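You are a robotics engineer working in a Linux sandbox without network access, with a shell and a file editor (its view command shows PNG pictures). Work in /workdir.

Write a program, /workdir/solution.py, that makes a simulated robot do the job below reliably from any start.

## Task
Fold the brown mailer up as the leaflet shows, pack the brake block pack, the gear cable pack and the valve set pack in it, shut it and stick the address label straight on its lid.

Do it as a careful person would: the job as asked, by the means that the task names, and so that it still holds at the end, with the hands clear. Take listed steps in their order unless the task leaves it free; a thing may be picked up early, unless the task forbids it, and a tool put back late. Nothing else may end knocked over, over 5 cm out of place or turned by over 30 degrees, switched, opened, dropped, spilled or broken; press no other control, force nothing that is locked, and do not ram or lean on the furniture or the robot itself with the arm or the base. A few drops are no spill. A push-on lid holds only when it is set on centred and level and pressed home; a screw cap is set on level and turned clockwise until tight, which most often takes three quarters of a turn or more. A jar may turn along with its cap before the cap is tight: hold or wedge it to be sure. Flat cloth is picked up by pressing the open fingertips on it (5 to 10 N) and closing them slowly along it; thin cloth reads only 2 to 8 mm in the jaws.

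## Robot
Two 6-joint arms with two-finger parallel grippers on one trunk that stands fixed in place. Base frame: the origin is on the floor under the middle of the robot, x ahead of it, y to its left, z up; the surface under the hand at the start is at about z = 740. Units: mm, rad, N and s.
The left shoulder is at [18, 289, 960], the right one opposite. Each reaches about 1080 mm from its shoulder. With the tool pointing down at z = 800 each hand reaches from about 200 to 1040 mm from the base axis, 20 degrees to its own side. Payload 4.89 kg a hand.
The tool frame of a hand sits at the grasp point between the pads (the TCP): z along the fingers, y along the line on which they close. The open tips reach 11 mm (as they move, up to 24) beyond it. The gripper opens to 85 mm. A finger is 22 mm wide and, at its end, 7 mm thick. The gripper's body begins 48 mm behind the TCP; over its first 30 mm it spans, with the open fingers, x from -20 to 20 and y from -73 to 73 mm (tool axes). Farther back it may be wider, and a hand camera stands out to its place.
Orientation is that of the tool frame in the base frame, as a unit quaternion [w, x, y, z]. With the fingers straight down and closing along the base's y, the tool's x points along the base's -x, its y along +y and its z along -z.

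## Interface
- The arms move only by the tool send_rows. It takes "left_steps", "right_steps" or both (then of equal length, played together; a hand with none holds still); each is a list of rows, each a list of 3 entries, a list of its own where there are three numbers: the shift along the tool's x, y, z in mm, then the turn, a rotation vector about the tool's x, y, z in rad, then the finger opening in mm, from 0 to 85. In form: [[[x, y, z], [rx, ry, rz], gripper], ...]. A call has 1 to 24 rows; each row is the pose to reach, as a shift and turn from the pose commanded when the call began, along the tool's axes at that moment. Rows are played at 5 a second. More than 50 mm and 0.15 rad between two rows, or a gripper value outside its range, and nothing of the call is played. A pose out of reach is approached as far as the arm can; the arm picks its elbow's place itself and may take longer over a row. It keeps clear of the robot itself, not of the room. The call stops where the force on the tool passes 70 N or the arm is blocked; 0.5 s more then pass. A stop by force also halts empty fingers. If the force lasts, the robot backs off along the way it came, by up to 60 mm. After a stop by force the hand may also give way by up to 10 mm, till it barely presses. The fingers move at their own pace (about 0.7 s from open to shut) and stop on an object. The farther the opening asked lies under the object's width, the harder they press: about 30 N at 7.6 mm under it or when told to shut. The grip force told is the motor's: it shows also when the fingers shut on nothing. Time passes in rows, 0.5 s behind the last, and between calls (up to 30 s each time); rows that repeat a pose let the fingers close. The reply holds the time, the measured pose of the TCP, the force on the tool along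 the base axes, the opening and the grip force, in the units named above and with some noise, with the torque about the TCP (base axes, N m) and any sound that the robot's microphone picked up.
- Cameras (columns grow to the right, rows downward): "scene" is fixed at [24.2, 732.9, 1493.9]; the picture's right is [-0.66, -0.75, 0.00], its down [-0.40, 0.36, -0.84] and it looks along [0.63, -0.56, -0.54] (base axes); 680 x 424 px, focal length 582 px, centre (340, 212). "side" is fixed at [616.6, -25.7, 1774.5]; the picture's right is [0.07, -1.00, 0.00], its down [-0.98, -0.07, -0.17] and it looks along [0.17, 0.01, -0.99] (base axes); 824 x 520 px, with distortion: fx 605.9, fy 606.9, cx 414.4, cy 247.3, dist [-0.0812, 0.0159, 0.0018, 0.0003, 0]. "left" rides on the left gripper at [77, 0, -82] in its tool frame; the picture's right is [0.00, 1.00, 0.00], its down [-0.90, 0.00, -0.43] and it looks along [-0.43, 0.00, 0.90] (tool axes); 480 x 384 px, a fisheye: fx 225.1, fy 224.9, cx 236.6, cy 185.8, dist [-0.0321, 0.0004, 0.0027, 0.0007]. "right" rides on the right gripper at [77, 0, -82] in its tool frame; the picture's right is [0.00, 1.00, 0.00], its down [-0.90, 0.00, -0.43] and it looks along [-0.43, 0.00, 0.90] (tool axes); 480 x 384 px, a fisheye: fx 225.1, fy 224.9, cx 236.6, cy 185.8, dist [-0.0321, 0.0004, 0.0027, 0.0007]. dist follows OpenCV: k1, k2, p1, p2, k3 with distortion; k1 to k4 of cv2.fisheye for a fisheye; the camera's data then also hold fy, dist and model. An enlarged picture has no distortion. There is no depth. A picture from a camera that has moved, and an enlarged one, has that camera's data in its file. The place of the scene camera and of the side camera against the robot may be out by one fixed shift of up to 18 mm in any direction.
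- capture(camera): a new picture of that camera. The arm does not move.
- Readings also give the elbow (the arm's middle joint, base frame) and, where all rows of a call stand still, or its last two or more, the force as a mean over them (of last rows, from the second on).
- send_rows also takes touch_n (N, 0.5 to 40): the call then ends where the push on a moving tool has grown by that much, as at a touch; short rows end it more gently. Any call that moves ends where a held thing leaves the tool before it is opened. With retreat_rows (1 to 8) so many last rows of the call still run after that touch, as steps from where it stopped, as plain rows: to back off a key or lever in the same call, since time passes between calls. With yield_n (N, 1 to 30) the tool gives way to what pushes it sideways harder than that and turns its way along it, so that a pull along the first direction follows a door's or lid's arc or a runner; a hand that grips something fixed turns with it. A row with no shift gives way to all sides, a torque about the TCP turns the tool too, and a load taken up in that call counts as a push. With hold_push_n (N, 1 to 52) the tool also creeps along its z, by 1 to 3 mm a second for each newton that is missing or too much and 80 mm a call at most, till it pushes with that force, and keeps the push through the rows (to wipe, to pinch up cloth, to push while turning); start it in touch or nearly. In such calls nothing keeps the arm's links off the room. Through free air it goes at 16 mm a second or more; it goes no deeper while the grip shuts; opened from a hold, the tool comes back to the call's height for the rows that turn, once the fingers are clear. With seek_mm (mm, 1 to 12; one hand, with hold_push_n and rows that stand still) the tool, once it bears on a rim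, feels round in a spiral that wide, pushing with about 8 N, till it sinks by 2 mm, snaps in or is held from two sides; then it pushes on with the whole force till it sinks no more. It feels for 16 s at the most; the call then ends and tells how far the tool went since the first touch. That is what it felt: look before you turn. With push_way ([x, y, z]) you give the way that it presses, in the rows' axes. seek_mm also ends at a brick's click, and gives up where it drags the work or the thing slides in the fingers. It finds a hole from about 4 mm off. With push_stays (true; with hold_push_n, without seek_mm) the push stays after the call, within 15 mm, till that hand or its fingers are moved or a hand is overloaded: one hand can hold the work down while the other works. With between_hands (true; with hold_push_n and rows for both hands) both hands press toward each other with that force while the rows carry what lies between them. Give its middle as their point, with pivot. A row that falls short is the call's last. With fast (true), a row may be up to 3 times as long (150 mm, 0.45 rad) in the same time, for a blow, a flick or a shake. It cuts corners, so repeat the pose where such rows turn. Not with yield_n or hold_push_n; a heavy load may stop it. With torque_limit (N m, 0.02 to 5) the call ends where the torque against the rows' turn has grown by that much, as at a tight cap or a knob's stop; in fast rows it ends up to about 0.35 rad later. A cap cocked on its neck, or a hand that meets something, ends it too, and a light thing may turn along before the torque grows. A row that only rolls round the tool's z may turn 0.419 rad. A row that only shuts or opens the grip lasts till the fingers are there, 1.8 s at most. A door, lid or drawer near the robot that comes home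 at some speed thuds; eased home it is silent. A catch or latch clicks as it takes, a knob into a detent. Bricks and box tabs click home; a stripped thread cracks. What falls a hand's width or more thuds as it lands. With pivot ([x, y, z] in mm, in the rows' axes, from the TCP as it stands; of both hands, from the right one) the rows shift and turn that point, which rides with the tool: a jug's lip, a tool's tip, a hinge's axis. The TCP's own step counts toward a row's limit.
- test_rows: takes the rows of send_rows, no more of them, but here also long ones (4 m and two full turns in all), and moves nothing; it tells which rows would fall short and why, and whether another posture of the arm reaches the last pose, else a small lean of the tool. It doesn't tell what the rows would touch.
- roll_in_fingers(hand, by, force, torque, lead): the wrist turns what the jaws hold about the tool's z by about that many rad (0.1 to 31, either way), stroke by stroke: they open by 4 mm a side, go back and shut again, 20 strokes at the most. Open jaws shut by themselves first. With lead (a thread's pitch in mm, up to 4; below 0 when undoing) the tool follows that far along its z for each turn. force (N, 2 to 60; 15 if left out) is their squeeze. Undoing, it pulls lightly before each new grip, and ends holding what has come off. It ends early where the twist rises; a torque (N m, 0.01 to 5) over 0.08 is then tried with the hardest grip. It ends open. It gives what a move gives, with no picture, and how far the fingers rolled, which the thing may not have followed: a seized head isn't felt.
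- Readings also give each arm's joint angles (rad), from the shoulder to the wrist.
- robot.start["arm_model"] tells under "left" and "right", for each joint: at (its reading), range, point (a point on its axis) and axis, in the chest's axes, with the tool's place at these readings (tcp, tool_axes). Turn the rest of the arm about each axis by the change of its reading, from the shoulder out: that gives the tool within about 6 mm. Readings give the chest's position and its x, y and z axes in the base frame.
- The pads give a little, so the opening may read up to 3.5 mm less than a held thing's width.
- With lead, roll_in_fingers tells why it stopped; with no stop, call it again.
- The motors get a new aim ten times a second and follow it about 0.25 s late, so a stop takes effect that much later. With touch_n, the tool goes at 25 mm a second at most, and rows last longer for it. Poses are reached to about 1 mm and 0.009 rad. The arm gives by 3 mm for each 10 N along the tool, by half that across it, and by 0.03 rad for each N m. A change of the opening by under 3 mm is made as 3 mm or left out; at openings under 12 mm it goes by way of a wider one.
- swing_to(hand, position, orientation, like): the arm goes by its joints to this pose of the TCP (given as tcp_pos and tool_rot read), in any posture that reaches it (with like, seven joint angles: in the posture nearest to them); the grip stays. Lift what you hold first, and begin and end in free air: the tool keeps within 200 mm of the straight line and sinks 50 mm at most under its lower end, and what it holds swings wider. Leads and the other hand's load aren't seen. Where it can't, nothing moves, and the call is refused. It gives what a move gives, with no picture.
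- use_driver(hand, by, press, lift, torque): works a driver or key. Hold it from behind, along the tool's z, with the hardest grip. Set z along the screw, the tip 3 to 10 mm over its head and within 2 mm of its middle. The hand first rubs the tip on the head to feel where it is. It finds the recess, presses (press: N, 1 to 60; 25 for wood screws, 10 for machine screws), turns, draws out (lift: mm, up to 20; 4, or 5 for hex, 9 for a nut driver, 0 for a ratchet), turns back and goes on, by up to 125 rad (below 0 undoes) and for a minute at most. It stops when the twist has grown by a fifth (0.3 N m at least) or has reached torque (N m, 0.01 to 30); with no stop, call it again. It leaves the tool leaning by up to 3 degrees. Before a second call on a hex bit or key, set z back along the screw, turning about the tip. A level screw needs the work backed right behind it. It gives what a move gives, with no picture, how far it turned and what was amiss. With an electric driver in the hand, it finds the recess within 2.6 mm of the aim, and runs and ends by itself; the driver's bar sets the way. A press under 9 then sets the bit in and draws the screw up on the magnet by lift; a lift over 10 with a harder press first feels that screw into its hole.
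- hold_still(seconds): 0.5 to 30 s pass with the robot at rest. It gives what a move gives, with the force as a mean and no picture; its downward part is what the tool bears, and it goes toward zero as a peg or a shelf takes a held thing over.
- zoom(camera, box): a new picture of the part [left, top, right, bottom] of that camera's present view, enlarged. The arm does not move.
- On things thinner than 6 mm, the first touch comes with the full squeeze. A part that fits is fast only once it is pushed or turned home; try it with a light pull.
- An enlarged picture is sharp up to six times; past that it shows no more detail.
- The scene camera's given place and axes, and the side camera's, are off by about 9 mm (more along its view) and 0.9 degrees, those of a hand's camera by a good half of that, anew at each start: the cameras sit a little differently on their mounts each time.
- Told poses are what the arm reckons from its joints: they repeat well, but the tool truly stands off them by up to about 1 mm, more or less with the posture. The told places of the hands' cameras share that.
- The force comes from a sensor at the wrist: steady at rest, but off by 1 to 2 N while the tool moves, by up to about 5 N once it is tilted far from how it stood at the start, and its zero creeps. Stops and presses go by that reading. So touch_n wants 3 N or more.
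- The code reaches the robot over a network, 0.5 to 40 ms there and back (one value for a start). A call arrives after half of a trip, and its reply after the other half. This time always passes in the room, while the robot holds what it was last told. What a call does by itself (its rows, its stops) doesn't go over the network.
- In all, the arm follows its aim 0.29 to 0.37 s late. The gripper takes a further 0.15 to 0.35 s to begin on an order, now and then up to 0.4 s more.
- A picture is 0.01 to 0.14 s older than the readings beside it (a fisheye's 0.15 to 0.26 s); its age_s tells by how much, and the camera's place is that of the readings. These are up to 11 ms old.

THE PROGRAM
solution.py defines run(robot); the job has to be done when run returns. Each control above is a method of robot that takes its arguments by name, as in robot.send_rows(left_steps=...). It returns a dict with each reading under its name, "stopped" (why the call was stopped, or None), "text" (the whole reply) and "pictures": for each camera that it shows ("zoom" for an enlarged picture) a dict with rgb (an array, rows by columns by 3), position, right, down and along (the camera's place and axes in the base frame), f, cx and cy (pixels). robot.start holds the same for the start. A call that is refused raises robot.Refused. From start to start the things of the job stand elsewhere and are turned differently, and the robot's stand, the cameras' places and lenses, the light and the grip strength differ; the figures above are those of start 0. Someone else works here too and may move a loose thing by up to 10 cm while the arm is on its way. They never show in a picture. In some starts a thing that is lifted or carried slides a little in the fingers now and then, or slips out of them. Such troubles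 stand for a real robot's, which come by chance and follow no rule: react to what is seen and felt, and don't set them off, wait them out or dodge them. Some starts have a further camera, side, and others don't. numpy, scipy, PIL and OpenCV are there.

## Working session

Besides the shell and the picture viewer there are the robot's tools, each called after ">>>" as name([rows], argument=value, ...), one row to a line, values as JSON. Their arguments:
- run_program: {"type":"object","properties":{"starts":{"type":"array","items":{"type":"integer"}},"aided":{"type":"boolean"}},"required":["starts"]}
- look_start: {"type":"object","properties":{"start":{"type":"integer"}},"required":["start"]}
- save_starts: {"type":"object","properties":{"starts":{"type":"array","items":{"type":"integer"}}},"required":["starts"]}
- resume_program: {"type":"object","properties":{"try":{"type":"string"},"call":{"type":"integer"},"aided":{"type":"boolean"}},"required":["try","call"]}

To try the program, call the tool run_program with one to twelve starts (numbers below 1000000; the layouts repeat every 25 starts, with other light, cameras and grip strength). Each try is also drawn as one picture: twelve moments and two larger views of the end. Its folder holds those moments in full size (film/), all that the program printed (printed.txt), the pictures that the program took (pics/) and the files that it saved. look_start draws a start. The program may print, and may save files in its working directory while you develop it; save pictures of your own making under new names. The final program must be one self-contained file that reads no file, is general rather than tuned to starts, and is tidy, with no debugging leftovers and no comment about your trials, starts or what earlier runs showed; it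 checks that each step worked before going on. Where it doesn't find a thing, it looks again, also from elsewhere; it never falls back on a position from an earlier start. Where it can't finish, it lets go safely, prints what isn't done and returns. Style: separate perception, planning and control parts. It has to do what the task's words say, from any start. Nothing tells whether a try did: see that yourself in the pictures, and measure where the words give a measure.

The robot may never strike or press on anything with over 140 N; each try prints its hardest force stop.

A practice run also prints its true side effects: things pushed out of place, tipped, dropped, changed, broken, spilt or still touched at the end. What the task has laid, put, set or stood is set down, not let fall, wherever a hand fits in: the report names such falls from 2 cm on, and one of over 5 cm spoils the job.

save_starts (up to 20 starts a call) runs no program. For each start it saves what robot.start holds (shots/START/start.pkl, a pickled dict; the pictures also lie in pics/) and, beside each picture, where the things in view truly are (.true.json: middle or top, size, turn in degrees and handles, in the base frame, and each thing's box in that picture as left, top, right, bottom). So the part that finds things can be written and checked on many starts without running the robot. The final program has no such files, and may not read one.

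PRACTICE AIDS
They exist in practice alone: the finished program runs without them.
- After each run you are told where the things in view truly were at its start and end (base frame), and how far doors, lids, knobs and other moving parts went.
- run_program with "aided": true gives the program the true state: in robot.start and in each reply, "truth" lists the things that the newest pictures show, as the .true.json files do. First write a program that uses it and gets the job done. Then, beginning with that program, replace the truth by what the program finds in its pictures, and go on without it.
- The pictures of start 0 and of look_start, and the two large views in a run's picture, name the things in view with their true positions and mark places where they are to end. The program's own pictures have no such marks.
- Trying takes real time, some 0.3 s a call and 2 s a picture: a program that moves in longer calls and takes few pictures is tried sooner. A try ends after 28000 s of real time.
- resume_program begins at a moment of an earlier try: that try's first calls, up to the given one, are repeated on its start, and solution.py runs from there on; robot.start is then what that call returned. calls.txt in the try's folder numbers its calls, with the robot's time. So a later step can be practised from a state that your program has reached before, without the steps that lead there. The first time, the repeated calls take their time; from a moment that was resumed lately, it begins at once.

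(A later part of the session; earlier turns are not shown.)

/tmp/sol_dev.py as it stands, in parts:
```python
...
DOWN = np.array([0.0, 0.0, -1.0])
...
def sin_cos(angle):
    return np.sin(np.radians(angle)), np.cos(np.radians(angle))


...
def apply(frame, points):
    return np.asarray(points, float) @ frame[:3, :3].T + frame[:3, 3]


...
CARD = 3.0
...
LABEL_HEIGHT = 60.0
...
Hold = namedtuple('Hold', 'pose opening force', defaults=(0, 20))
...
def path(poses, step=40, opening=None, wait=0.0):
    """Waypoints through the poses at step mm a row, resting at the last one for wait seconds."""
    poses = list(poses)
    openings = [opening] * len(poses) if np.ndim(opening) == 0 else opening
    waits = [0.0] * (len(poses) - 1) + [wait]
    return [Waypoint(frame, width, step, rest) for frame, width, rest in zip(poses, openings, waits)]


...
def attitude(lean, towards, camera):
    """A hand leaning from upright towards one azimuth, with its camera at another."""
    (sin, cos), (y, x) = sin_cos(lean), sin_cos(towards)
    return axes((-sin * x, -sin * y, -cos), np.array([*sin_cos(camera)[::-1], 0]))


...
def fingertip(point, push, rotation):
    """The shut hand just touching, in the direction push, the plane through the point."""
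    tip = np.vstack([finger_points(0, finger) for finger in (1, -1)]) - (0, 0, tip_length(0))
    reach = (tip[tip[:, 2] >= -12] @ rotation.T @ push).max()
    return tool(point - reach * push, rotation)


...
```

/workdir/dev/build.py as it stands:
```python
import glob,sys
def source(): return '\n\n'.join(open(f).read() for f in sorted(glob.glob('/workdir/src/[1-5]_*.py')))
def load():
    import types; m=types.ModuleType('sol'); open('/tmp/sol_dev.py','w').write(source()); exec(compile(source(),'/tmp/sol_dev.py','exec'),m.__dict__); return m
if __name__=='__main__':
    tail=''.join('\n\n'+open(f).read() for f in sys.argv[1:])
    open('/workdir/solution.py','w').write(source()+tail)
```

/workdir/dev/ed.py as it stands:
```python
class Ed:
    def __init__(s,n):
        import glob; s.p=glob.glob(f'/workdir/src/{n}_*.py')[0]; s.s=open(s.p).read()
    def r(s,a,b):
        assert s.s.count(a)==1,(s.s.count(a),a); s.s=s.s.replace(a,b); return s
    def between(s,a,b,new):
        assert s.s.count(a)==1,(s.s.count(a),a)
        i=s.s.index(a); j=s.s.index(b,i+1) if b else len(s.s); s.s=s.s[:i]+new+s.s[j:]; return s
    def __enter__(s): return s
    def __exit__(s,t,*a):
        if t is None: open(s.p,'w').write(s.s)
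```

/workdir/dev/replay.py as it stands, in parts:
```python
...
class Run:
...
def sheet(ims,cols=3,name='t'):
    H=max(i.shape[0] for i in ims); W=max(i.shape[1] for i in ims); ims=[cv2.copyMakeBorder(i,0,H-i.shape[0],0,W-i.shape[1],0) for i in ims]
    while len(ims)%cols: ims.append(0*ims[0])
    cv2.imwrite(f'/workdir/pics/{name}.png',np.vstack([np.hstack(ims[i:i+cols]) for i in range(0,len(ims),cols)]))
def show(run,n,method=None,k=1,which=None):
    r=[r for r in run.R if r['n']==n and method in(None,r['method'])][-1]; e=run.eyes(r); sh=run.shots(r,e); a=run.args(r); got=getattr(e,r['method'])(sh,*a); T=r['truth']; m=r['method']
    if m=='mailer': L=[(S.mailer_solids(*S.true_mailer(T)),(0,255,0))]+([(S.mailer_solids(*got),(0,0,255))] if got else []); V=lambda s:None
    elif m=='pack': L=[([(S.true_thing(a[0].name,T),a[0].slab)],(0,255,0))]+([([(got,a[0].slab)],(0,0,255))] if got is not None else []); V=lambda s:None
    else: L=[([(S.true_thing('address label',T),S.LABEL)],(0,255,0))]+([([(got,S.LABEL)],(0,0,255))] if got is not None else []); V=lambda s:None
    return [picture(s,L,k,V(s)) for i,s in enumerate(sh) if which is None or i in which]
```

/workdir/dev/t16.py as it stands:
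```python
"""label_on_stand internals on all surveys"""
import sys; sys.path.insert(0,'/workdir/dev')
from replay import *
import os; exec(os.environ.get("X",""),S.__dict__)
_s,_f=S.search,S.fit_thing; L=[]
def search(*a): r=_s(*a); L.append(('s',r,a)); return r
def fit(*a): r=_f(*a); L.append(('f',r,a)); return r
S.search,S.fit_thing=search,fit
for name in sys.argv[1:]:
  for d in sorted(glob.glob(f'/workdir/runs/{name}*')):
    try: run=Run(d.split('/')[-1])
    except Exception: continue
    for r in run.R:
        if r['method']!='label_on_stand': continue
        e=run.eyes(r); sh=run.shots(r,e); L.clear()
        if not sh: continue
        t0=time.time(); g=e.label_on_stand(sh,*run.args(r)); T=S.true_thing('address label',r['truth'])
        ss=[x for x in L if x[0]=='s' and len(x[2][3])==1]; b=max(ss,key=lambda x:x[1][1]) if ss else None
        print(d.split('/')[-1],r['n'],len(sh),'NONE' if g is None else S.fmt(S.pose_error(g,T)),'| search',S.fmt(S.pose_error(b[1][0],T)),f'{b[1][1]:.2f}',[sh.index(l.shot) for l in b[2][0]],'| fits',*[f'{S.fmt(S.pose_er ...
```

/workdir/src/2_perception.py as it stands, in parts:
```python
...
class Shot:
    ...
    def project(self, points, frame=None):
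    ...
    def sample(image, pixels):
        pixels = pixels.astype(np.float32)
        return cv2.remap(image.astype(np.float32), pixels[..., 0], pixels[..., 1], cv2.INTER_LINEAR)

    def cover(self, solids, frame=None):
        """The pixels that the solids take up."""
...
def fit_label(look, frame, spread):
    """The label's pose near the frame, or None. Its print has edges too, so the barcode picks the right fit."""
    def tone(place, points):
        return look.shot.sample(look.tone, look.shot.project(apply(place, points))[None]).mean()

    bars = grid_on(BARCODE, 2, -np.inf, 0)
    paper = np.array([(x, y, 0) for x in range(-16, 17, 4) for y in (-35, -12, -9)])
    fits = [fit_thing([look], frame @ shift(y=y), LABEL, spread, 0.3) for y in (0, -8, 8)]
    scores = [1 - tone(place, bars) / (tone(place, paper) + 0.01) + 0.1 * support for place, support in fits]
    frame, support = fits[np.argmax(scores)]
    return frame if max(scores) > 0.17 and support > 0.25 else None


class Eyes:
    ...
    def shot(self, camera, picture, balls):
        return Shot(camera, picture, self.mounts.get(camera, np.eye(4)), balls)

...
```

```bash
cd /workdir; export OMP_NUM_THREADS=1; python3 - <<'E'
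import sys; sys.path.insert(0,'dev')
from ed import Ed
with Ed(5) as e: e.r("for depth in (7, 11):","for depth in (10, 14):")
with Ed(3) as e: e.r("FLAT_HOLD = Hold(fingertip((-15, 25, CARD), DOWN, attitude(40, 180, 180)))","FLAT_HOLD = Hold(fingertip((-15, 25, CARD), DOWN, attitude(40, 180, 180)), force=25)")
E
python3 dev/t16.py 084_start65 | cut -c1-170; python3 - <<'E'
import sys; sys.path.insert(0,'/workdir/dev')
from replay import *
run=Run('084_start65'); ims=show(run,28,'label_on_stand',1,which=(0,2,4,6)); sheet(ims,4)
E
```

```text
084_start65 28 8 NONE | search (-3.5 -0.8 -3.0) 0.66 [6] | fits (-1.5 0.5 -0.1)0.85 (-1.5 -9.6 1.8)1.00 (-1.5 10.5 0.0)0.64 1.4s
084_start65 33 1 (-2.2 1.5 -0.6) | search (-3.5 -0.8 -9.0) 0.87 [0] | fits (-2.2 1.5 -0.5)0.76 (-2.2 1.5 -0.6)0.76 (-2.2 1.5 -0.6)0.76 0.4s
084_start65 360 1 (-1.9 -0.2 0.5) | search (0.4 0.4 3.0) 0.77 [0] | fits (-1.8 -0.2 0.4)0.86 (-1.8 -0.2 0.4)0.86 (-1.9 -0.2 0.5)0.88 0.3s
```

View /workdir/pics/t.png

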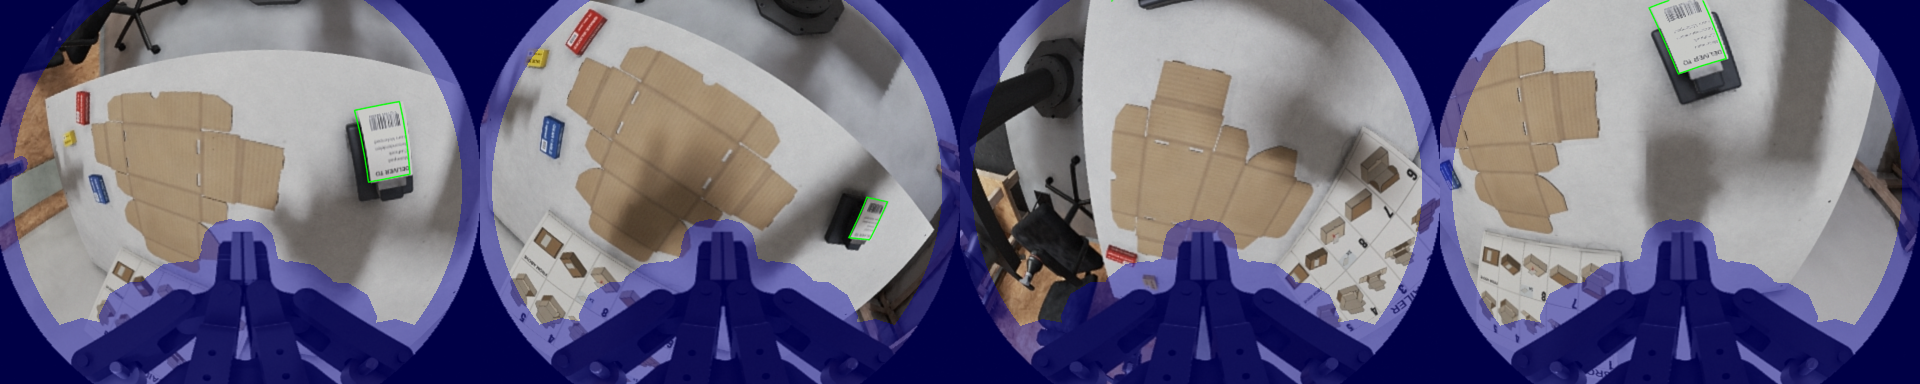

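```bash
cd /workdir; export OMP_NUM_THREADS=1; python3 - <<'E'
import sys; sys.path.insert(0,'dev')
from ed import Ed
with Ed(2) as e:
    e.r("""        look = max(looks, key=lambda look: np.count_nonzero(look.shot.cover([(stand, foot)]) & look.usable))
""","""        rim = apply(stand, [(*(70 * np.array(sin_cos(angle))), LABEL_HEIGHT) for angle in range(0, 360, 20)])
        look = max(looks, key=lambda look: np.count_nonzero(look.shot.cover([(stand, foot)]) & look.usable)
                   * look.shot.sample(look.usable, look.shot.project(rim)[None]).mean() ** 4)
""")
E
cp src/2_perception.py /tmp/p.py; sed -i 's/^    frame, support = fits\[np.argmax(scores)\]/&; print("   scores", np.round(scores,2), end=" ")/' src/2_perception.py; python3 dev/t16.py 084 082 081 | cut -c1-85; cp /tmp/p.py src/2_perception.py; python3 dev/build.py dev/tail_shadow.py
```

```text
   scores [-0.    0.42 -0.  ] 084_start52 28 8 (0.3 -0.3 0.5) | search (-2.9 3.0 -0.0
   scores [0.39 0.39 0.39] 084_start52 350 1 (-1.0 -1.2 0.4) | search (-2.6 0.2 -0.0)
   scores [0.52 0.52 0.52] 084_start54 28 8 (0.6 -0.7 -0.6) | search (1.9 -3.8 -1.0) 
   scores [ 0.5  -1.01  0.51] 084_start54 391 1 (0.4 -0.6 -0.5) | search (0.1 -2.2 -1
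   scores [0.21 0.21 0.22] 084_start63 28 8 (-2.3 0.1 -0.1) | search (-7.1 -0.0 -2.0)
   scores [0.44 0.44 0.23] 084_start63 380 1 (-1.4 -1.5 0.4) | search (-2.4 6.0 -2.0)
   scores [0.48 0.48 0.48] 084_start64 28 8 (-0.0 1.2 0.4) | search (1.8 0.8 1.0) 0.8
   scores [0.41 0.41 0.41] 084_start64 331 1 (0.1 0.1 0.4) | search (-0.2 0.1 1.0) 0.
   scores [ 0.31 -0.04  0.31] 084_start65 28 8 (-2.7 1.3 -0.3) | search (-7.3 0.6 -3.
   scores [0.53 0.53 0.53] 084_start65 33 1 (-2.2 1.5 -0.6) | search (-3.5 -0.8 -9.0)
   scores [0.48 0.48 0.48] 084_start65 360 1 (-1.9 -0.2 0.5) | search (0.4 0.4 3.0) 0
   scores [ 0.47  0.47 -0.07] 084_start67 28 8 (-0.8 -1.0 0.7) | search (-0.6 -1.3 1.
   scores [0.39 0.4  0.13] 084_start67 342 1 (-2.5 -2.6 -0.1) | search (-2.2 3.2 1.0)
   scores [0.49 0.49 0.49] 082_start25 28 8 (-0.8 0.1 -0.0) | search (-1.4 -0.3 -3.0)
   scores [0.44 0.44 0.44] 082_start25 361 1 (-0.6 -0.6 0.2) | search (-2.0 -2.9 -3.0
   scores [0.44 0.43 0.44] 082_start28 28 8 (-1.0 -0.6 -0.1) | search (0.4 0.9 5.0) 0
   scores [0.46 0.46 0.46] 082_start28 345 1 (-0.6 -1.9 0.1) | search (-0.4 -2.6 -1.0
   scores [0.42 0.42 0.42] 082_start31 28 8 (-1.2 0.5 0.1) | search (-0.9 -1.8 -2.0) 
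   scores [ 0.42  0.42 -0.02] 082_start33 28 8 (-0.5 -1.6 -0.9) | search (-1.3 0.5 -1
   scores [0.42 0.42 0.43] 082_start33 338 1 (-0.9 -1.0 -0.2) | search (0.6 -2.7 2.0)
   scores [0.44 0.44 0.04] 082_start35 28 8 (-0.7 1.2 0.3) | search (-2.0 5.0 -6.0) 0
   scores [0.43 0.43 0.43] 082_start35 335 1 (-1.5 -1.0 1.1) | search (-2.9 -0.8 0.0)
   scores [0.35 0.35 0.03] 082_start36 28 8 (-1.1 1.8 0.1) | search (-3.1 0.7 -1.0) 0
082_start36 33 1 NONE | search (480.5 -65.4 89.0) 0.52 [0] | fits 1.1s
   scores [0.51 0.51 0.51] 082_start36 37 1 (-2.1 1.0 0.4) | search (-3.1 0.7 -1.0) 0
   scores [ 0.47 -0.28 -0.01] 081_start12 28 8 (-0.7 -0.3 0.6) | search (-2.1 0.7 2.0
   scores [0.07 0.49 0.06] 081_start12 424 1 (-0.6 -1.6 0.5) | search (0.6 5.7 2.0) 0
   scores [ 0.35 -0.1   0.01] 081_start5 28 8 (-0.7 -1.0 -0.5) | search (0.3 -2.0 -2.
   scores [0.42 0.42 0.04] 081_start5 378 1 (-0.9 -1.7 -0.2) | search (-1.0 0.4 -2.0)
   scores [ 0.44 -0.16 -0.07] 081_start9 28 8 (-1.0 0.3 0.6) | search (-3.0 -1.0 0.0)
   scores [ 0.45 -0.67 -0.01] 081_start9 383 1 (-1.1 -1.1 0.4) | search (0.6 -1.7 0.0
```

>>> run_program(starts=[66,68,69,70,71,72,73,74], aided=true)

```text
start 66: the program ran to its end; ended at 870 s after 377 calls; force stops 0; side effects: none; picture: runs/086_start66/film.png
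truly, at the start (base frame, mm): brown mailer middle [739.0, -6.0, 741.0], turned -90.0 degrees; brake block pack middle [760.0, -255.0, 749.0], turned 16.0 degrees; brown mailer inside top [743.0, -6.0, 743.0], turned -90.0 degrees; gear cable pack middle [895.0, -358.0, 748.0], turned 79.0 degrees; valve set pack middle [885.0, -227.0, 748.0], turned -135.0 degrees; address label middle [871.0, 358.0, 800.0], turned -109.0 degrees; brown mailer right inner wall middle [738.0, -194.0, 741.0], turned to 0.0 degrees (shut 90.0, open 0.0); brown mailer right wall top middle [738.0, -162.0, 741.0], turned to 0.0 degrees (shut 90.0, open 0.0); brown mailer left front ear middle [658.0, 108.0, 741.0], turned to -0.0 degrees (shut 90.0, open 0.0); brown mailer right outer wall middle [738.0, -129.0, 741.0], turned to -0.0 degrees (shut 90.0, open 0.0); brown mailer right front ear middle [656.0, -119.0, 741.0], turned to -0.0 degrees (shut 90.0, open 0.0); brown mailer left inner wall middle [741.0, 182.0, 741.0], turned to 0.0 degrees (shut 90.0, open 0.0); brown mailer left wall top middle [740.0, 150.0, 741.0], turned to 0.0 degrees (shut 90.0, open 0.0); brown mailer left outer wall middle [740.0, 117.0, 741.0], turned to -0.0 degrees (shut 90.0, open 0.0); brown mailer right back ear middle [820.0, -120.0, 741.0], turned to 0.0 degrees (shut 90.0, open 0.0); brown mailer front wall middle [656.0, -5.0, 741.0], turned to 0.0 degrees (shut 90.0, open 0.0)
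truly, at the end (base frame, mm): brown mailer middle [650.0, 20.0, 741.0], turned -91.0 degrees; brake block pack middle [658.0, 73.0, 752.0], turned -1.0 degrees; brown mailer inside top [654.0, 20.0, 743.0], turned -91.0 degrees; gear cable pack middle [658.0, -10.0, 751.0], turned -1.0 degrees; valve set pack middle [658.0, 34.0, 751.0], turned 179.0 degrees; address label middle [649.0, 4.0, 800.0], turned -91.0 degrees; brown mailer right wall top middle [648.0, -72.0, 802.0], turned to 71.3 degrees (shut 90.0, open 0.0); brown mailer left wall top middle [652.0, 111.0, 800.0], turned to 94.3 degrees (shut 90.0, open 0.0); brown mailer right outer wall middle [648.0, -74.0, 771.0], turned to 87.8 degrees (shut 90.0, open 0.0); brown mailer right front ear middle [617.0, -69.0, 770.0], turned to 89.3 degrees (shut 90.0, open 0.0); brown mailer left front ear middle [621.0, 111.0, 770.0], turned to 89.5 degrees (shut 90.0, open 0.0); brown mailer left outer wall middle [652.0, 114.0, 771.0], turned to 89.5 degrees (shut 90.0, open 0.0); brown mailer left lid wing middle [653.0, 103.0, 777.0], turned to 89.0 degrees (shut 90.0, open 0.0); brown mailer left inner wall middle [652.0, 107.0, 771.0], turned to 85.0 degrees (shut 90.0, open 0.0); brown mailer right inner wall middle [648.0, -55.0, 777.0], turned to 82.4 degrees (shut 90.0, open 0.0); brown mailer right lid wing middle [649.0, -52.0, 779.0], turned to 118.0 degrees (shut 90.0, open 0.0)
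truly, parts that move: brown mailer right inner wall turns from 90 (shut) to 0 (open) degrees: 0 at the start, 0 to 109.4 on the way, 82.4 at the end; brown mailer right wall top turns from 90 (shut) to 0 (open) degrees: 0 at the start, 0 to 99 on the way, 71.3 at the end; brown mailer left front ear turns from 90 (shut) to 0 (open) degrees: -0 at the start, -76.2 to 156 on the way, 89.5 at the end; brown mailer right outer wall turns from 90 (shut) to 0 (open) degrees: -0 at the start, -0 to 90.4 on the way, 87.8 at the end; brown mailer right front ear turns from 90 (shut) to 0 (open) degrees: -0 at the start, -76.2 to 154 on the way, 89.3 at the end; brown mailer left inner wall turns from 90 (shut) to 0 (open) degrees: 0 at the start, 0 to 101.7 on the way, 85 at the end; brown mailer left wall top turns from 90 (shut) to 0 (open) degrees: 0 at the start, -0.7 to 99.2 on the way, 94.3 at the end; brown mailer left outer wall turns from 90 (shut) to 0 (open) degrees: -0 at the start, -0 to 90.4 on the way, 89.5 at the end
[0] find the;   [28] BAD label_on_stand NONE  
  [33] BAD label_on_stand NONE  
  [37] BAD label_on_stand NONE  
  [41] BAD label_on_stand NONE  
  [45] BAD label_on_stand NONE  
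[57] bring the; [78] fold front; [106] fold back; [136] fold the; [168] fold side;   [209] BAD mailer  (-0.3 0.2 0.3) fw=81/90 rwt=87/69 riw=93/109 lfe=82/88 | true rfe=90 rbe=90 row=90 rwt=69 riw=109 
[240] put packs; [302] fold the; [342] shut the; [357] stick label; The mailer is folded, packed, shut and labelled.
[377] t=870 end

start 68: the program ran to its end; ended at 78 s after 55 calls; force stops 0; side effects: none; picture: runs/086_start68/film.png
truly, at the start (base frame, mm): brown mailer middle [762.0, -54.0, 741.0], turned -122.0 degrees; brake block pack middle [895.0, -463.0, 749.0], turned 28.0 degrees; brown mailer inside top [765.0, -56.0, 743.0], turned -122.0 degrees; gear cable pack middle [725.0, -404.0, 748.0], turned 96.0 degrees; valve set pack middle [790.0, -340.0, 748.0], turned 87.0 degrees; address label middle [951.0, 307.0, 800.0], turned -121.0 degrees; brown mailer front wall middle [691.0, -11.0, 741.0], turned to 0.0 degrees (shut 90.0, open 0.0); brown mailer left front ear middle [751.0, 86.0, 741.0], turned to -0.0 degrees (shut 90.0, open 0.0); brown mailer right front ear middle [632.0, -108.0, 741.0], turned to -0.0 degrees (shut 90.0, open 0.0); brown mailer right inner wall middle [664.0, -215.0, 741.0], turned to 0.0 degrees (shut 90.0, open 0.0); brown mailer right wall top middle [680.0, -187.0, 741.0], turned to 0.0 degrees (shut 90.0, open 0.0); brown mailer right back ear middle [772.0, -194.0, 741.0], turned to 0.0 degrees (shut 90.0, open 0.0); brown mailer left outer wall middle [826.0, 51.0, 741.0], turned to -0.0 degrees (shut 90.0, open 0.0); brown mailer right outer wall middle [698.0, -159.0, 741.0], turned to -0.0 degrees (shut 90.0, open 0.0); brown mailer right lid wing middle [849.0, -229.0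, 741.0], turned to 0.0 degrees (shut 90.0, open 0.0); brown mailer left wall top middle [843.0, 79.0, 741.0], turned to 0.0 degrees (shut 90.0, open 0.0)
truly, at the end (base frame, mm): brown mailer middle [762.0, -54.0, 741.0], turned -122.0 degrees; brake block pack middle [895.0, -463.0, 749.0], turned 28.0 degrees; brown mailer inside top [765.0, -56.0, 743.0], turned -122.0 degrees; gear cable pack middle [725.0, -404.0, 748.0], turned 96.0 degrees; valve set pack middle [790.0, -340.0, 748.0], turned 87.0 degrees; address label middle [951.0, 307.0, 800.0], turned -121.0 degrees; brown mailer right inner wall middle [664.0, -215.0, 741.0], turned to 0.0 degrees (shut 90.0, open 0.0); brown mailer left front ear middle [751.0, 86.0, 741.0], turned to -0.0 degrees (shut 90.0, open 0.0); brown mailer right back ear middle [772.0, -194.0, 741.0], turned to 0.0 degrees (shut 90.0, open 0.0); brown mailer right wall top middle [680.0, -187.0, 741.0], turned to 0.0 degrees (shut 90.0, open 0.0); brown mailer right lid wing middle [849.0, -229.0, 741.0], turned to 0.0 degrees (shut 90.0, open 0.0); brown mailer right outer wall middle [698.0, -159.0, 741.0], turned to -0.0 degrees (shut 90.0, open 0.0); brown mailer left inner wall middle [860.0, 106.0, 741.0], turned to 0.0 degrees (shut 90.0, open 0.0); brown mailer left wall top middle [843.0, 79.0, 741.0], turned to 0.0 degrees (shut 90.0, open 0.0); brown mailer left outer wall middle [826.0, 51.0, 741.0], turned to -0.0 degrees (shut 90.0, open 0.0); brown mailer front wall middle [691.0, -11.0, 741.0], turned to 0.0 degrees (shut 90.0, open 0.0)
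truly, parts that move: brown mailer front wall turns from 90 (shut) to 0 (open) degrees: 0 at the start, 0 to 0 on the way, 0 at the end; brown mailer left front ear turns from 90 (shut) to 0 (open) degrees: -0 at the start, -0 to -0 on the way, -0 at the end; brown mailer right front ear turns from 90 (shut) to 0 (open) degrees: -0 at the start, -0 to -0 on the way, -0 at the end; brown mailer right inner wall turns from 90 (shut) to 0 (open) degrees: 0 at the start, 0 to 0 on the way, 0 at the end; brown mailer right wall top turns from 90 (shut) to 0 (open) degrees: 0 at the start, 0 to 0 on the way, 0 at the end; brown mailer right back ear turns from 90 (shut) to 0 (open) degrees: 0 at the start, 0 to 0 on the way, 0 at the end; brown mailer left outer wall turns from 90 (shut) to 0 (open) degrees: -0 at the start, -0 to -0 on the way, -0 at the end; brown mailer right outer wall turns from 90 (shut) to 0 (open) degrees: -0 at the start, -0 to -0 on the way, -0 at the end
[0] find the;   [28] BAD label_on_stand NONE  
  [33] BAD label_on_stand NONE  
  [37] BAD label_on_stand NONE  
  [41] BAD label_on_stand NONE  
  [45] BAD label_on_stand NONE  
  [49] BAD label_on_stand NONE  
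  [53] BAD label_on_stand NONE  
Stopped: the label is not to be seen. Not done: find the things, bring the mailer to the edge of the table, fold the front wall, fold the back wall, fold the ears, fold the side walls, put the packs in, fold the wings and the tuck, shut the lid, stick the label on.
[55] t=78 end

start 69: the program ran to its end; ended at 813 s after 351 calls; force stops 0; side effects: none; picture: runs/086_start69/film.png
truly, at the start (base frame, mm): brown mailer middle [743.0, 77.0, 741.0], turned -128.0 degrees; brake block pack middle [679.0, -308.0, 749.0], turned -13.0 degrees; brown mailer inside top [747.0, 74.0, 743.0], turned -128.0 degrees; gear cable pack middle [876.0, -356.0, 748.0], turned 35.0 degrees; valve set pack middle [816.0, -226.0, 748.0], turned 134.0 degrees; address label middle [916.0, 318.0, 800.0], turned -74.0 degrees; brown mailer front wall middle [678.0, 128.0, 741.0], turned to 0.0 degrees (shut 90.0, open 0.0); brown mailer right front ear middle [608.0, 39.0, 741.0], turned to -0.0 degrees (shut 90.0, open 0.0); brown mailer right inner wall middle [626.0, -71.0, 741.0], turned to 0.0 degrees (shut 90.0, open 0.0); brown mailer left front ear middle [750.0, 217.0, 741.0], turned to -0.0 degrees (shut 90.0, open 0.0); brown mailer right wall top middle [646.0, -45.0, 741.0], turned to 0.0 degrees (shut 90.0, open 0.0); brown mailer right outer wall middle [667.0, -20.0, 741.0], turned to -0.0 degrees (shut 90.0, open 0.0); brown mailer right back ear middle [737.0, -63.0, 741.0], turned to 0.0 degrees (shut 90.0, open 0.0); brown mailer right lid wing middle [809.0, -108.0, 741.0], turned to 0.0 degrees (shut 90.0, open 0.0); brown mailer left outer wall middle [820.0, 173.0, 741.0], turned to -0.0 degrees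 (shut 90.0, open 0.0)
truly, at the end (base frame, mm): brown mailer middle [652.0, 31.0, 741.0], turned -91.0 degrees; brake block pack middle [659.0, 78.0, 752.0], turned -1.0 degrees; brown mailer inside top [656.0, 31.0, 743.0], turned -91.0 degrees; gear cable pack middle [658.0, -14.0, 751.0], turned -1.0 degrees; valve set pack middle [659.0, 35.0, 751.0], turned 180.0 degrees; address label middle [653.0, 12.0, 800.0], turned -91.0 degrees; brown mailer left wall top middle [654.0, 121.0, 800.0], turned to 94.2 degrees (shut 90.0, open 0.0); brown mailer right wall top middle [651.0, -59.0, 800.0], turned to 94.5 degrees (shut 90.0, open 0.0); brown mailer left outer wall middle [654.0, 125.0, 771.0], turned to 89.6 degrees (shut 90.0, open 0.0); brown mailer left front ear middle [623.0, 122.0, 770.0], turned to 89.5 degrees (shut 90.0, open 0.0); brown mailer right outer wall middle [651.0, -62.0, 771.0], turned to 89.6 degrees (shut 90.0, open 0.0); brown mailer right front ear middle [620.0, -59.0, 770.0], turned to 89.5 degrees (shut 90.0, open 0.0); brown mailer left lid wing middle [655.0, 113.0, 777.0], turned to 89.9 degrees (shut 90.0, open 0.0); brown mailer right lid wing middle [652.0, -51.0, 777.0], turned to 89.1 degrees (shut 90.0, open 0.0); brown mailer left inner wall middle [654.0, 117.0, 771.0], turned to 85.1 degrees (shut 90.0, open 0.0); brown mailer right inner wall middle [651.0, -55.0, 771.0], turned to 84.8 degrees (shut 90.0, open 0.0)
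truly, parts that move: brown mailer front wall turns from 90 (shut) to 0 (open) degrees: 0 at the start, 0 to 160.4 on the way, 89.3 at the end; brown mailer right front ear turns from 90 (shut) to 0 (open) degrees: -0 at the start, -76.1 to 153.7 on the way, 89.5 at the end; brown mailer right inner wall turns from 90 (shut) to 0 (open) degrees: 0 at the start, 0 to 107.6 on the way, 84.8 at the end; brown mailer left front ear turns from 90 (shut) to 0 (open) degrees: -0 at the start, -76.1 to 155.2 on the way, 89.5 at the end; brown mailer right wall top turns from 90 (shut) to 0 (open) degrees: 0 at the start, -0.1 to 98.5 on the way, 94.5 at the end; brown mailer right outer wall turns from 90 (shut) to 0 (open) degrees: -0 at the start, -0 to 90.4 on the way, 89.6 at the end; brown mailer right back ear turns from 90 (shut) to 0 (open) degrees: 0 at the start, -19.3 to 149 on the way, 89.5 at the end; brown mailer right lid wing turns from 90 (shut) to 0 (open) degrees: 0 at the start, 0 to 157.2 on the way, 89.1 at the end
[0] find the; [36] bring the; [57] fold front; [85] fold back; [114] fold the; [146] fold side; [216] put packs; [276] fold the; [316] shut the; [331] stick label; The mailer is folded, packed, shut and labelled.
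[351] t=813 end

start 70: the program ran to its end; ended at 902 s after 407 calls; force stops 0; side effects: none; picture: runs/086_start70/film.png
truly, at the start (base frame, mm): brown mailer middle [784.0, 73.0, 741.0], turned -54.0 degrees; brake block pack middle [661.0, -267.0, 749.0], turned 153.0 degrees; brown mailer inside top [787.0, 75.0, 743.0], turned -54.0 degrees; gear cable pack middle [684.0, -160.0, 748.0], turned -34.0 degrees; valve set pack middle [779.0, -324.0, 748.0], turned -94.0 degrees; address label middle [761.0, 355.0, 800.0], turned -68.0 degrees; brown mailer left inner wall middle [674.0, 226.0, 741.0], turned to 0.0 degrees (shut 90.0, open 0.0); brown mailer left wall top middle [693.0, 199.0, 741.0], turned to 0.0 degrees (shut 90.0, open 0.0); brown mailer left outer wall middle [712.0, 173.0, 741.0], turned to -0.0 degrees (shut 90.0, open 0.0); brown mailer left front ear middle [651.0, 117.0, 741.0], turned to -0.0 degrees (shut 90.0, open 0.0); label stand middle [791.0, 367.0, 770.0], turned -68.0 degrees; brown mailer left back ear middle [785.0, 213.0, 741.0], turned to 0.0 degrees (shut 90.0, open 0.0); brown mailer left lid wing middle [859.0, 253.0, 741.0], turned to 0.0 degrees (shut 90.0, open 0.0); brown mailer front wall middle [716.0, 24.0, 741.0], turned to 0.0 degrees (shut 90.0, open 0.0); brown mailer back wall middle [852.0, 121.0, 741.0], turned to -0.0 degrees (shut 90.0, open 0.0); brown mailer lid middle [918.0, 169.0, 741.0], turned to -0.0 degrees (shut 90.0, open 0.0)
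truly, at the end (base frame, mm): brown mailer middle [650.0, 10.0, 741.0], turned -90.0 degrees; brake block pack middle [656.0, 65.0, 752.0], turned -180.0 degrees; brown mailer inside top [654.0, 10.0, 743.0], turned -90.0 degrees; gear cable pack middle [658.0, -18.0, 751.0], turned 0.0 degrees; valve set pack middle [657.0, 26.0, 751.0], turned -180.0 degrees; address label middle [649.0, -9.0, 800.0], turned -90.0 degrees; brown mailer right wall top middle [651.0, -82.0, 801.0], turned to 76.0 degrees (shut 90.0, open 0.0); brown mailer left wall top middle [650.0, 100.0, 800.0], turned to 94.0 degrees (shut 90.0, open 0.0); brown mailer right outer wall middle [651.0, -84.0, 771.0], turned to 88.2 degrees (shut 90.0, open 0.0); brown mailer right front ear middle [620.0, -80.0, 770.0], turned to 89.3 degrees (shut 90.0, open 0.0); brown mailer left outer wall middle [650.0, 104.0, 771.0], turned to 89.5 degrees (shut 90.0, open 0.0); brown mailer left front ear middle [618.0, 100.0, 770.0], turned to 89.5 degrees (shut 90.0, open 0.0); brown mailer left lid wing middle [650.0, 92.0, 777.0], turned to 91.1 degrees (shut 90.0, open 0.0); brown mailer left inner wall middle [650.0, 96.0, 771.0], turned to 85.2 degrees (shut 90.0, open 0.0); brown mailer right inner wall middle [651.0, -67.0, 776.0], turned to 81.7 degrees (shut 90.0, open 0.0); brown mailer right lid wing middle [651.0, -63.0, 778.0], turned to 113.1 degrees (shut 90.0, open 0.0)
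truly, parts that move: brown mailer left inner wall turns from 90 (shut) to 0 (open) degrees: 0 at the start, 0 to 106.6 on the way, 85.2 at the end; brown mailer left wall top turns from 90 (shut) to 0 (open) degrees: 0 at the start, -0.8 to 99.3 on the way, 94 at the end; brown mailer left outer wall turns from 90 (shut) to 0 (open) degrees: -0 at the start, -0 to 90.4 on the way, 89.5 at the end; brown mailer left front ear turns from 90 (shut) to 0 (open) degrees: -0 at the start, -76.9 to 156.3 on the way, 89.5 at the end; brown mailer left back ear turns from 90 (shut) to 0 (open) degrees: 0 at the start, -22.7 to 146.2 on the way, 89.5 at the end; brown mailer left lid wing turns from 90 (shut) to 0 (open) degrees: 0 at the start, 0 to 158.5 on the way, 91.1 at the end; brown mailer front wall turns from 90 (shut) to 0 (open) degrees: 0 at the start, 0 to 160.7 on the way, 88.1 at the end; brown mailer back wall turns from 90 (shut) to 0 (open) degrees: -0 at the start, -0 to 147.6 on the way, 91.2 at the end
[0] find the; [36] bring the; [102] fold front; [137] fold back; [168] fold the; [200] fold side;   [241] BAD mailer  (-0.8 -0.8 0.2) fw=82/90 rwt=87/70 riw=93/109 lfe=82/89 | true rfe=90 rbe=90 row=90 rwt=70 riw=109 
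[271] put packs; [332] fold the; [372] shut the; [387] stick label; The mailer is folded, packed, shut and labelled.
[407] t=901 end

start 71: the program ran to its end; ended at 910 s after 402 calls; force stops 0; side effects: none; picture: runs/086_start71/film.png
truly, at the start (base frame, mm): brown mailer middle [846.0, -23.0, 741.0], turned 52.0 degrees; brake block pack middle [832.0, -356.0, 749.0], turned -159.0 degrees; brown mailer inside top [842.0, -20.0, 743.0], turned 52.0 degrees; gear cable pack middle [1007.0, -365.0, 748.0], turned -83.0 degrees; valve set pack middle [941.0, -217.0, 748.0], turned 74.0 degrees; address label middle [772.0, 364.0, 800.0], turned -124.0 degrees; brown mailer tuck flap middle [653.0, 127.0, 741.0], turned to -0.0 degrees (shut 90.0, open 0.0); brown mailer left lid wing middle [651.0, -2.0, 741.0], turned to 0.0 degrees (shut 90.0, open 0.0); brown mailer lid middle [715.0, 79.0, 741.0], turned to -0.0 degrees (shut 90.0, open 0.0); brown mailer right lid wing middle [778.0, 161.0, 741.0], turned to 0.0 degrees (shut 90.0, open 0.0); brown mailer left back ear middle [711.0, -62.0, 741.0], turned to 0.0 degrees (shut 90.0, open 0.0); brown mailer back wall middle [780.0, 29.0, 741.0], turned to -0.0 degrees (shut 90.0, open 0.0); brown mailer left inner wall middle [730.0, -171.0, 741.0], turned to 0.0 degrees (shut 90.0, open 0.0); brown mailer right back ear middle [851.0, 117.0, 741.0], turned to 0.0 degrees (shut 90.0, open 0.0); brown mailer left wall top middle [750.0, -146.0, 741.0], turned to 0.0 degrees (shut 90.0, open 0.0); brown mailer left outer wall middle [770.0, -120.0, 741.0], turned to -0.0 degrees (shut 90.0, open 0.0)
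truly, at the end (base frame, mm): brown mailer middle [741.0, 19.0, 741.0], turned -90.0 degrees; brake block pack middle [744.0, 67.0, 752.0], turned -179.0 degrees; brown mailer inside top [745.0, 19.0, 743.0], turned -90.0 degrees; gear cable pack middle [748.0, -26.0, 751.0], turned 0.0 degrees; valve set pack middle [746.0, 22.0, 751.0], turned 0.0 degrees; address label middle [739.0, 0.0, 800.0], turned -91.0 degrees; brown mailer right wall top middle [741.0, -71.0, 801.0], turned to 87.7 degrees (shut 90.0, open 0.0); brown mailer left wall top middle [741.0, 109.0, 800.0], turned to 93.1 degrees (shut 90.0, open 0.0); label stand middle [798.0, 346.0, 770.0], turned -124.0 degrees; brown mailer right outer wall middle [741.0, -75.0, 771.0], turned to 89.5 degrees (shut 90.0, open 0.0); brown mailer left outer wall middle [741.0, 112.0, 771.0], turned to 89.5 degrees (shut 90.0, open 0.0); brown mailer right front ear middle [710.0, -71.0, 770.0], turned to 89.5 degrees (shut 90.0, open 0.0); brown mailer left front ear middle [710.0, 109.0, 770.0], turned to 89.5 degrees (shut 90.0, open 0.0); brown mailer right lid wing middle [742.0, -63.0, 777.0], turned to 89.4 degrees (shut 90.0, open 0.0); brown mailer right inner wall middle [741.0, -68.0, 772.0], turned to 91.6 degrees (shut 90.0, open 0.0); brown mailer left lid wing middle [742.0, 100.0, 777.0], turned to 90.9 degrees (shut 90.0, open 0.0)
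truly, parts that move: brown mailer tuck flap turns from 90 (shut) to 0 (open) degrees: -0 at the start, -0.5 to 114.4 on the way, 88 at the end; brown mailer left lid wing turns from 90 (shut) to 0 (open) degrees: 0 at the start, 0 to 160 on the way, 90.9 at the end; brown mailer lid turns from 90 (shut) to 0 (open) degrees: -0 at the start, -2.9 to 91.5 on the way, 91.5 at the end; brown mailer right lid wing turns from 90 (shut) to 0 (open) degrees: 0 at the start, 0 to 157.6 on the way, 89.4 at the end; brown mailer left back ear turns from 90 (shut) to 0 (open) degrees: 0 at the start, -19.9 to 145.4 on the way, 89.5 at the end; brown mailer back wall turns from 90 (shut) to 0 (open) degrees: -0 at the start, -0 to 146.7 on the way, 91 at the end; brown mailer left inner wall turns from 90 (shut) to 0 (open) degrees: 0 at the start, 0 to 103.5 on the way, 86.2 at the end; brown mailer right back ear turns from 90 (shut) to 0 (open) degrees: 0 at the start, -19.9 to 148 on the way, 89.5 at the end
[0] find the; [36] bring the; [92] fold front; [121] fold back; [151] fold the; [183] fold side; [254] put packs; [327] fold the; [367] shut the; [382] stick label; The mailer is folded, packed, shut and labelled.
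[402] t=910 end

start 72: the program ran to its end; ended at 870 s after 383 calls; force stops 0; side effects: none; picture: runs/086_start72/film.png
truly, at the start (base frame, mm): brown mailer middle [763.0, -85.0, 741.0], turned -86.0 degrees; brake block pack middle [918.0, -394.0, 749.0], turned -87.0 degrees; brown mailer inside top [767.0, -85.0, 743.0], turned -86.0 degrees; gear cable pack middle [790.0, -357.0, 748.0], turned -85.0 degrees; valve set pack middle [704.0, -407.0, 748.0], turned -41.0 degrees; address label middle [873.0, 215.0, 800.0], turned -72.0 degrees; brown mailer left front ear middle [674.0, 23.0, 741.0], turned to -0.0 degrees (shut 90.0, open 0.0); brown mailer left inner wall middle [751.0, 102.0, 741.0], turned to 0.0 degrees (shut 90.0, open 0.0); brown mailer left wall top middle [753.0, 70.0, 741.0], turned to 0.0 degrees (shut 90.0, open 0.0); brown mailer left outer wall middle [755.0, 37.0, 741.0], turned to -0.0 degrees (shut 90.0, open 0.0); brown mailer front wall middle [680.0, -91.0, 741.0], turned to 0.0 degrees (shut 90.0, open 0.0); brown mailer right front ear middle [689.0, -204.0, 741.0], turned to -0.0 degrees (shut 90.0, open 0.0); brown mailer left back ear middle [838.0, 33.0, 741.0], turned to 0.0 degrees (shut 90.0, open 0.0); brown mailer right inner wall middle [775.0, -273.0, 741.0], turned to 0.0 degrees (shut 90.0, open 0.0); brown mailer right wall top middle [773.0, -241.0, 741.0], turned to 0.0 degrees (shut 90.0, open 0.0)
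truly, at the end (base frame, mm): brown mailer middle [653.0, -11.0, 741.0], turned -90.0 degrees; brake block pack middle [662.0, 36.0, 752.0], turned 179.0 degrees; brown mailer inside top [657.0, -11.0, 743.0], turned -90.0 degrees; gear cable pack middle [661.0, -57.0, 751.0], turned -180.0 degrees; valve set pack middle [662.0, -8.0, 751.0], turned -1.0 degrees; address label middle [652.0, -28.0, 800.0], turned -92.0 degrees; brown mailer right wall top middle [652.0, -101.0, 801.0], turned to 85.0 degrees (shut 90.0, open 0.0); brown mailer left wall top middle [654.0, 80.0, 800.0], turned to 94.0 degrees (shut 90.0, open 0.0); brown mailer right outer wall middle [652.0, -104.0, 771.0], turned to 89.5 degrees (shut 90.0, open 0.0); brown mailer right front ear middle [622.0, -100.0, 770.0], turned to 89.5 degrees (shut 90.0, open 0.0); brown mailer left outer wall middle [654.0, 83.0, 771.0], turned to 89.6 degrees (shut 90.0, open 0.0); brown mailer left front ear middle [623.0, 80.0, 770.0], turned to 89.5 degrees (shut 90.0, open 0.0); brown mailer right lid wing middle [653.0, -93.0, 777.0], turned to 89.0 degrees (shut 90.0, open 0.0); brown mailer right inner wall middle [653.0, -97.0, 772.0], turned to 94.2 degrees (shut 90.0, open 0.0); brown mailer left lid wing middle [655.0, 71.0, 777.0], turned to 90.8 degrees (shut 90.0, open 0.0); brown mailer left inner wall middle [654.0, 76.0, 771.0], turned to 85.2 degrees (shut 90.0, open 0.0)
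truly, parts that move: brown mailer left front ear turns from 90 (shut) to 0 (open) degrees: -0 at the start, -76.4 to 154.1 on the way, 89.5 at the end; brown mailer left inner wall turns from 90 (shut) to 0 (open) degrees: 0 at the start, -0.1 to 103.7 on the way, 85.2 at the end; brown mailer left wall top turns from 90 (shut) to 0 (open) degrees: 0 at the start, -0.7 to 99.5 on the way, 94 at the end; brown mailer left outer wall turns from 90 (shut) to 0 (open) degrees: -0 at the start, -0 to 90.4 on the way, 89.6 at the end; brown mailer front wall turns from 90 (shut) to 0 (open) degrees: 0 at the start, 0 to 160.5 on the way, 89.3 at the end; brown mailer right front ear turns from 90 (shut) to 0 (open) degrees: -0 at the start, -76.4 to 155.5 on the way, 89.5 at the end; brown mailer left back ear turns from 90 (shut) to 0 (open) degrees: 0 at the start, -22 to 147.9 on the way, 89.5 at the end; brown mailer right inner wall turns from 90 (shut) to 0 (open) degrees: 0 at the start, 0 to 98.8 on the way, 94.2 at the end
[0] find the; [42] bring the; [63] fold front; [98] fold back; [128] fold the; [160] fold side; [229] put packs;   [282] BAD pack NONE  valv 
[307] fold the; [347] shut the; [363] stick label; The mailer is folded, packed, shut and labelled.
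[383] t=869 end

start 73: the program ran to its end; ended at 882 s after 387 calls; force stops 1, the hardest at 70 N; side effects: none; picture: runs/086_start73/film.png
truly, at the start (base frame, mm): brown mailer middle [738.0, -36.0, 741.0], turned -116.0 degrees; brake block pack middle [809.0, -323.0, 749.0], turned -60.0 degrees; brown mailer inside top [741.0, -38.0, 743.0], turned -116.0 degrees; gear cable pack middle [664.0, -325.0, 748.0], turned -128.0 degrees; valve set pack middle [897.0, -327.0, 748.0], turned -171.0 degrees; address label middle [872.0, 230.0, 800.0], turned -67.0 degrees; brown mailer right inner wall middle [654.0, -205.0, 741.0], turned to 0.0 degrees (shut 90.0, open 0.0); brown mailer right wall top middle [669.0, -176.0, 741.0], turned to 0.0 degrees (shut 90.0, open 0.0); brown mailer right outer wall middle [683.0, -146.0, 741.0], turned to -0.0 degrees (shut 90.0, open 0.0); brown mailer right front ear middle [614.0, -101.0, 741.0], turned to -0.0 degrees (shut 90.0, open 0.0); brown mailer right back ear middle [761.0, -174.0, 741.0], turned to 0.0 degrees (shut 90.0, open 0.0); brown mailer front wall middle [663.0, 1.0, 741.0], turned to 0.0 degrees (shut 90.0, open 0.0); brown mailer left front ear middle [714.0, 102.0, 741.0], turned to -0.0 degrees (shut 90.0, open 0.0); brown mailer right lid wing middle [841.0, -202.0, 741.0], turned to 0.0 degrees (shut 90.0, open 0.0); brown mailer left outer wall middle [792.0, 75.0, 741.0], turned to -0.0 degrees (shut 90.0, open 0.0); brown mailer left wall top middle [806.0, 104.0, 741.0], turned to 0.0 degrees (shut 90.0, open 0.0)
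truly, at the end (base frame, mm): brown mailer middle [650.0, 0.0, 741.0], turned -90.0 degrees; brake block pack middle [658.0, 47.0, 752.0], turned -1.0 degrees; brown mailer inside top [654.0, 0.0, 743.0], turned -90.0 degrees; gear cable pack middle [655.0, -45.0, 751.0], turned 180.0 degrees; valve set pack middle [653.0, 5.0, 751.0], turned 180.0 degrees; address label middle [652.0, -17.0, 800.0], turned -90.0 degrees; brown mailer right wall top middle [650.0, -90.0, 801.0], turned to 86.6 degrees (shut 90.0, open 0.0); brown mailer left wall top middle [651.0, 90.0, 800.0], turned to 92.1 degrees (shut 90.0, open 0.0); brown mailer right outer wall middle [650.0, -93.0, 771.0], turned to 89.5 degrees (shut 90.0, open 0.0); brown mailer right front ear middle [619.0, -90.0, 770.0], turned to 89.5 degrees (shut 90.0, open 0.0); brown mailer left outer wall middle [651.0, 94.0, 771.0], turned to 89.5 degrees (shut 90.0, open 0.0); brown mailer left front ear middle [620.0, 91.0, 770.0], turned to 89.5 degrees (shut 90.0, open 0.0); brown mailer right lid wing middle [651.0, -82.0, 777.0], turned to 89.2 degrees (shut 90.0, open 0.0); brown mailer right inner wall middle [650.0, -86.0, 772.0], turned to 92.7 degrees (shut 90.0, open 0.0); brown mailer left lid wing middle [652.0, 82.0, 777.0], turned to 91.0 degrees (shut 90.0, open 0.0); brown mailer left inner wall middle [651.0, 87.0, 771.0], turned to 87.2 degrees (shut 90.0, open 0.0)
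truly, parts that move: brown mailer right inner wall turns from 90 (shut) to 0 (open) degrees: 0 at the start, -0.1 to 98.3 on the way, 92.7 at the end; brown mailer right wall top turns from 90 (shut) to 0 (open) degrees: 0 at the start, 0 to 94.4 on the way, 86.6 at the end; brown mailer right outer wall turns from 90 (shut) to 0 (open) degrees: -0 at the start, -0 to 90.4 on the way, 89.5 at the end; brown mailer right front ear turns from 90 (shut) to 0 (open) degrees: -0 at the start, -77.3 to 155.4 on the way, 89.5 at the end; brown mailer right back ear turns from 90 (shut) to 0 (open) degrees: 0 at the start, -20.8 to 149.8 on the way, 89.5 at the end; brown mailer front wall turns from 90 (shut) to 0 (open) degrees: 0 at the start, 0 to 160.8 on the way, 89.3 at the end; brown mailer left front ear turns from 90 (shut) to 0 (open) degrees: -0 at the start, -77.3 to 155.8 on the way, 89.5 at the end; brown mailer right lid wing turns from 90 (shut) to 0 (open) degrees: 0 at the start, 0 to 157.2 on the way, 89.2 at the end
[0] find the; [36] bring the; [72] fold front;   [93] STOP stopped in row 24 (left hand): the force on the tool passed its limit at 70 N (the reading
Starting a step over: stopped in row 24 (left hand): the force on the tool passed its limit at 70 N (the readings are from after the stop); the commanded pose is now the measured one
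  [98] BAD mailer  (-0.2 -1.0 -0.3) fw=50/70 | true fw=70 lfe=-1 rfe=-1 
[127] fold back; [157] fold the; [189] fold side; [251] put packs; [312] fold the; [352] shut the; [367] stick label; The mailer is folded, packed, shut and labelled.
[387] t=882 end

start 74: the program ran to its end; ended at 923 s after 406 calls; force stops 0; side effects: none; picture: runs/086_start74/film.png
truly, at the start (base frame, mm): brown mailer middle [867.0, 99.0, 741.0], turned 60.0 degrees; brake block pack middle [691.0, -293.0, 749.0], turned -72.0 degrees; brown mailer inside top [863.0, 101.0, 743.0], turned 60.0 degrees; gear cable pack middle [873.0, -259.0, 748.0], turned 9.0 degrees; valve set pack middle [790.0, -182.0, 748.0], turned -12.0 degrees; address label middle [942.0, 380.0, 800.0], turned -99.0 degrees; brown mailer tuck flap middle [655.0, 220.0, 741.0], turned to -0.0 degrees (shut 90.0, open 0.0); brown mailer lid middle [723.0, 181.0, 741.0], turned to -0.0 degrees (shut 90.0, open 0.0); brown mailer left lid wing middle [671.0, 91.0, 741.0], turned to 0.0 degrees (shut 90.0, open 0.0); brown mailer right lid wing middle [774.0, 271.0, 741.0], turned to 0.0 degrees (shut 90.0, open 0.0); brown mailer back wall middle [794.0, 141.0, 741.0], turned to -0.0 degrees (shut 90.0, open 0.0); brown mailer left back ear middle [739.0, 41.0, 741.0], turned to 0.0 degrees (shut 90.0, open 0.0); brown mailer right back ear middle [851.0, 239.0, 741.0], turned to 0.0 degrees (shut 90.0, open 0.0); brown mailer left inner wall middle [774.0, -64.0, 741.0], turned to 0.0 degrees (shut 90.0, open 0.0); brown mailer left wall top middle [790.0, -36.0, 741.0], turned to 0.0 degrees (shut 90.0, open 0.0); brown mailer left outer wall middle [806.0, -8.0, 741.0], turned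 to -0.0 degrees (shut 90.0, open 0.0)
truly, at the end (base frame, mm): brown mailer middle [702.0, 63.0, 741.0], turned -91.0 degrees; brake block pack middle [710.0, 109.0, 752.0], turned 179.0 degrees; brown mailer inside top [706.0, 63.0, 743.0], turned -91.0 degrees; gear cable pack middle [708.0, 18.0, 751.0], turned -1.0 degrees; valve set pack middle [710.0, 67.0, 751.0], turned -1.0 degrees; address label middle [699.0, 46.0, 800.0], turned -92.0 degrees; brown mailer right wall top middle [700.0, -27.0, 801.0], turned to 88.8 degrees (shut 90.0, open 0.0); brown mailer left wall top middle [704.0, 153.0, 800.0], turned to 94.3 degrees (shut 90.0, open 0.0); brown mailer right outer wall middle [700.0, -31.0, 771.0], turned to 89.5 degrees (shut 90.0, open 0.0); brown mailer right front ear middle [670.0, -27.0, 770.0], turned to 89.5 degrees (shut 90.0, open 0.0); brown mailer left outer wall middle [704.0, 156.0, 771.0], turned to 89.6 degrees (shut 90.0, open 0.0); brown mailer left front ear middle [673.0, 154.0, 770.0], turned to 89.5 degrees (shut 90.0, open 0.0); brown mailer right lid wing middle [702.0, -20.0, 777.0], turned to 89.0 degrees (shut 90.0, open 0.0); brown mailer right inner wall middle [701.0, -24.0, 772.0], turned to 90.5 degrees (shut 90.0, open 0.0); brown mailer left lid wing middle [705.0, 144.0, 777.0], turned to 90.9 degrees (shut 90.0, open 0.0); brown mailer left inner wall middle [704.0, 149.0, 771.0], turned to 85.0 degrees (shut 90.0, open 0.0)
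truly, parts that move: brown mailer tuck flap turns from 90 (shut) to 0 (open) degrees: -0 at the start, -0.3 to 114.9 on the way, 88.1 at the end; brown mailer lid turns from 90 (shut) to 0 (open) degrees: -0 at the start, -2.6 to 91.5 on the way, 91.5 at the end; brown mailer left lid wing turns from 90 (shut) to 0 (open) degrees: 0 at the start, 0 to 160.1 on the way, 90.9 at the end; brown mailer right lid wing turns from 90 (shut) to 0 (open) degrees: 0 at the start, 0 to 156.7 on the way, 89 at the end; brown mailer back wall turns from 90 (shut) to 0 (open) degrees: -0 at the start, -0.2 to 147 on the way, 91 at the end; brown mailer left back ear turns from 90 (shut) to 0 (open) degrees: 0 at the start, -20.7 to 147.5 on the way, 89.5 at the end; brown mailer right back ear turns from 90 (shut) to 0 (open) degrees: 0 at the start, -20.7 to 148.6 on the way, 89.5 at the end; brown mailer left inner wall turns from 90 (shut) to 0 (open) degrees: 0 at the start, 0 to 101.6 on the way, 85 at the end
[0] find the; [36] bring the; [106] fold front; [134] fold back; [164] fold the; [196] fold side; [267] put packs; [331] fold the; [371] shut the; [386] stick label; The mailer is folded, packed, shut and labelled.
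[406] t=922 end
```

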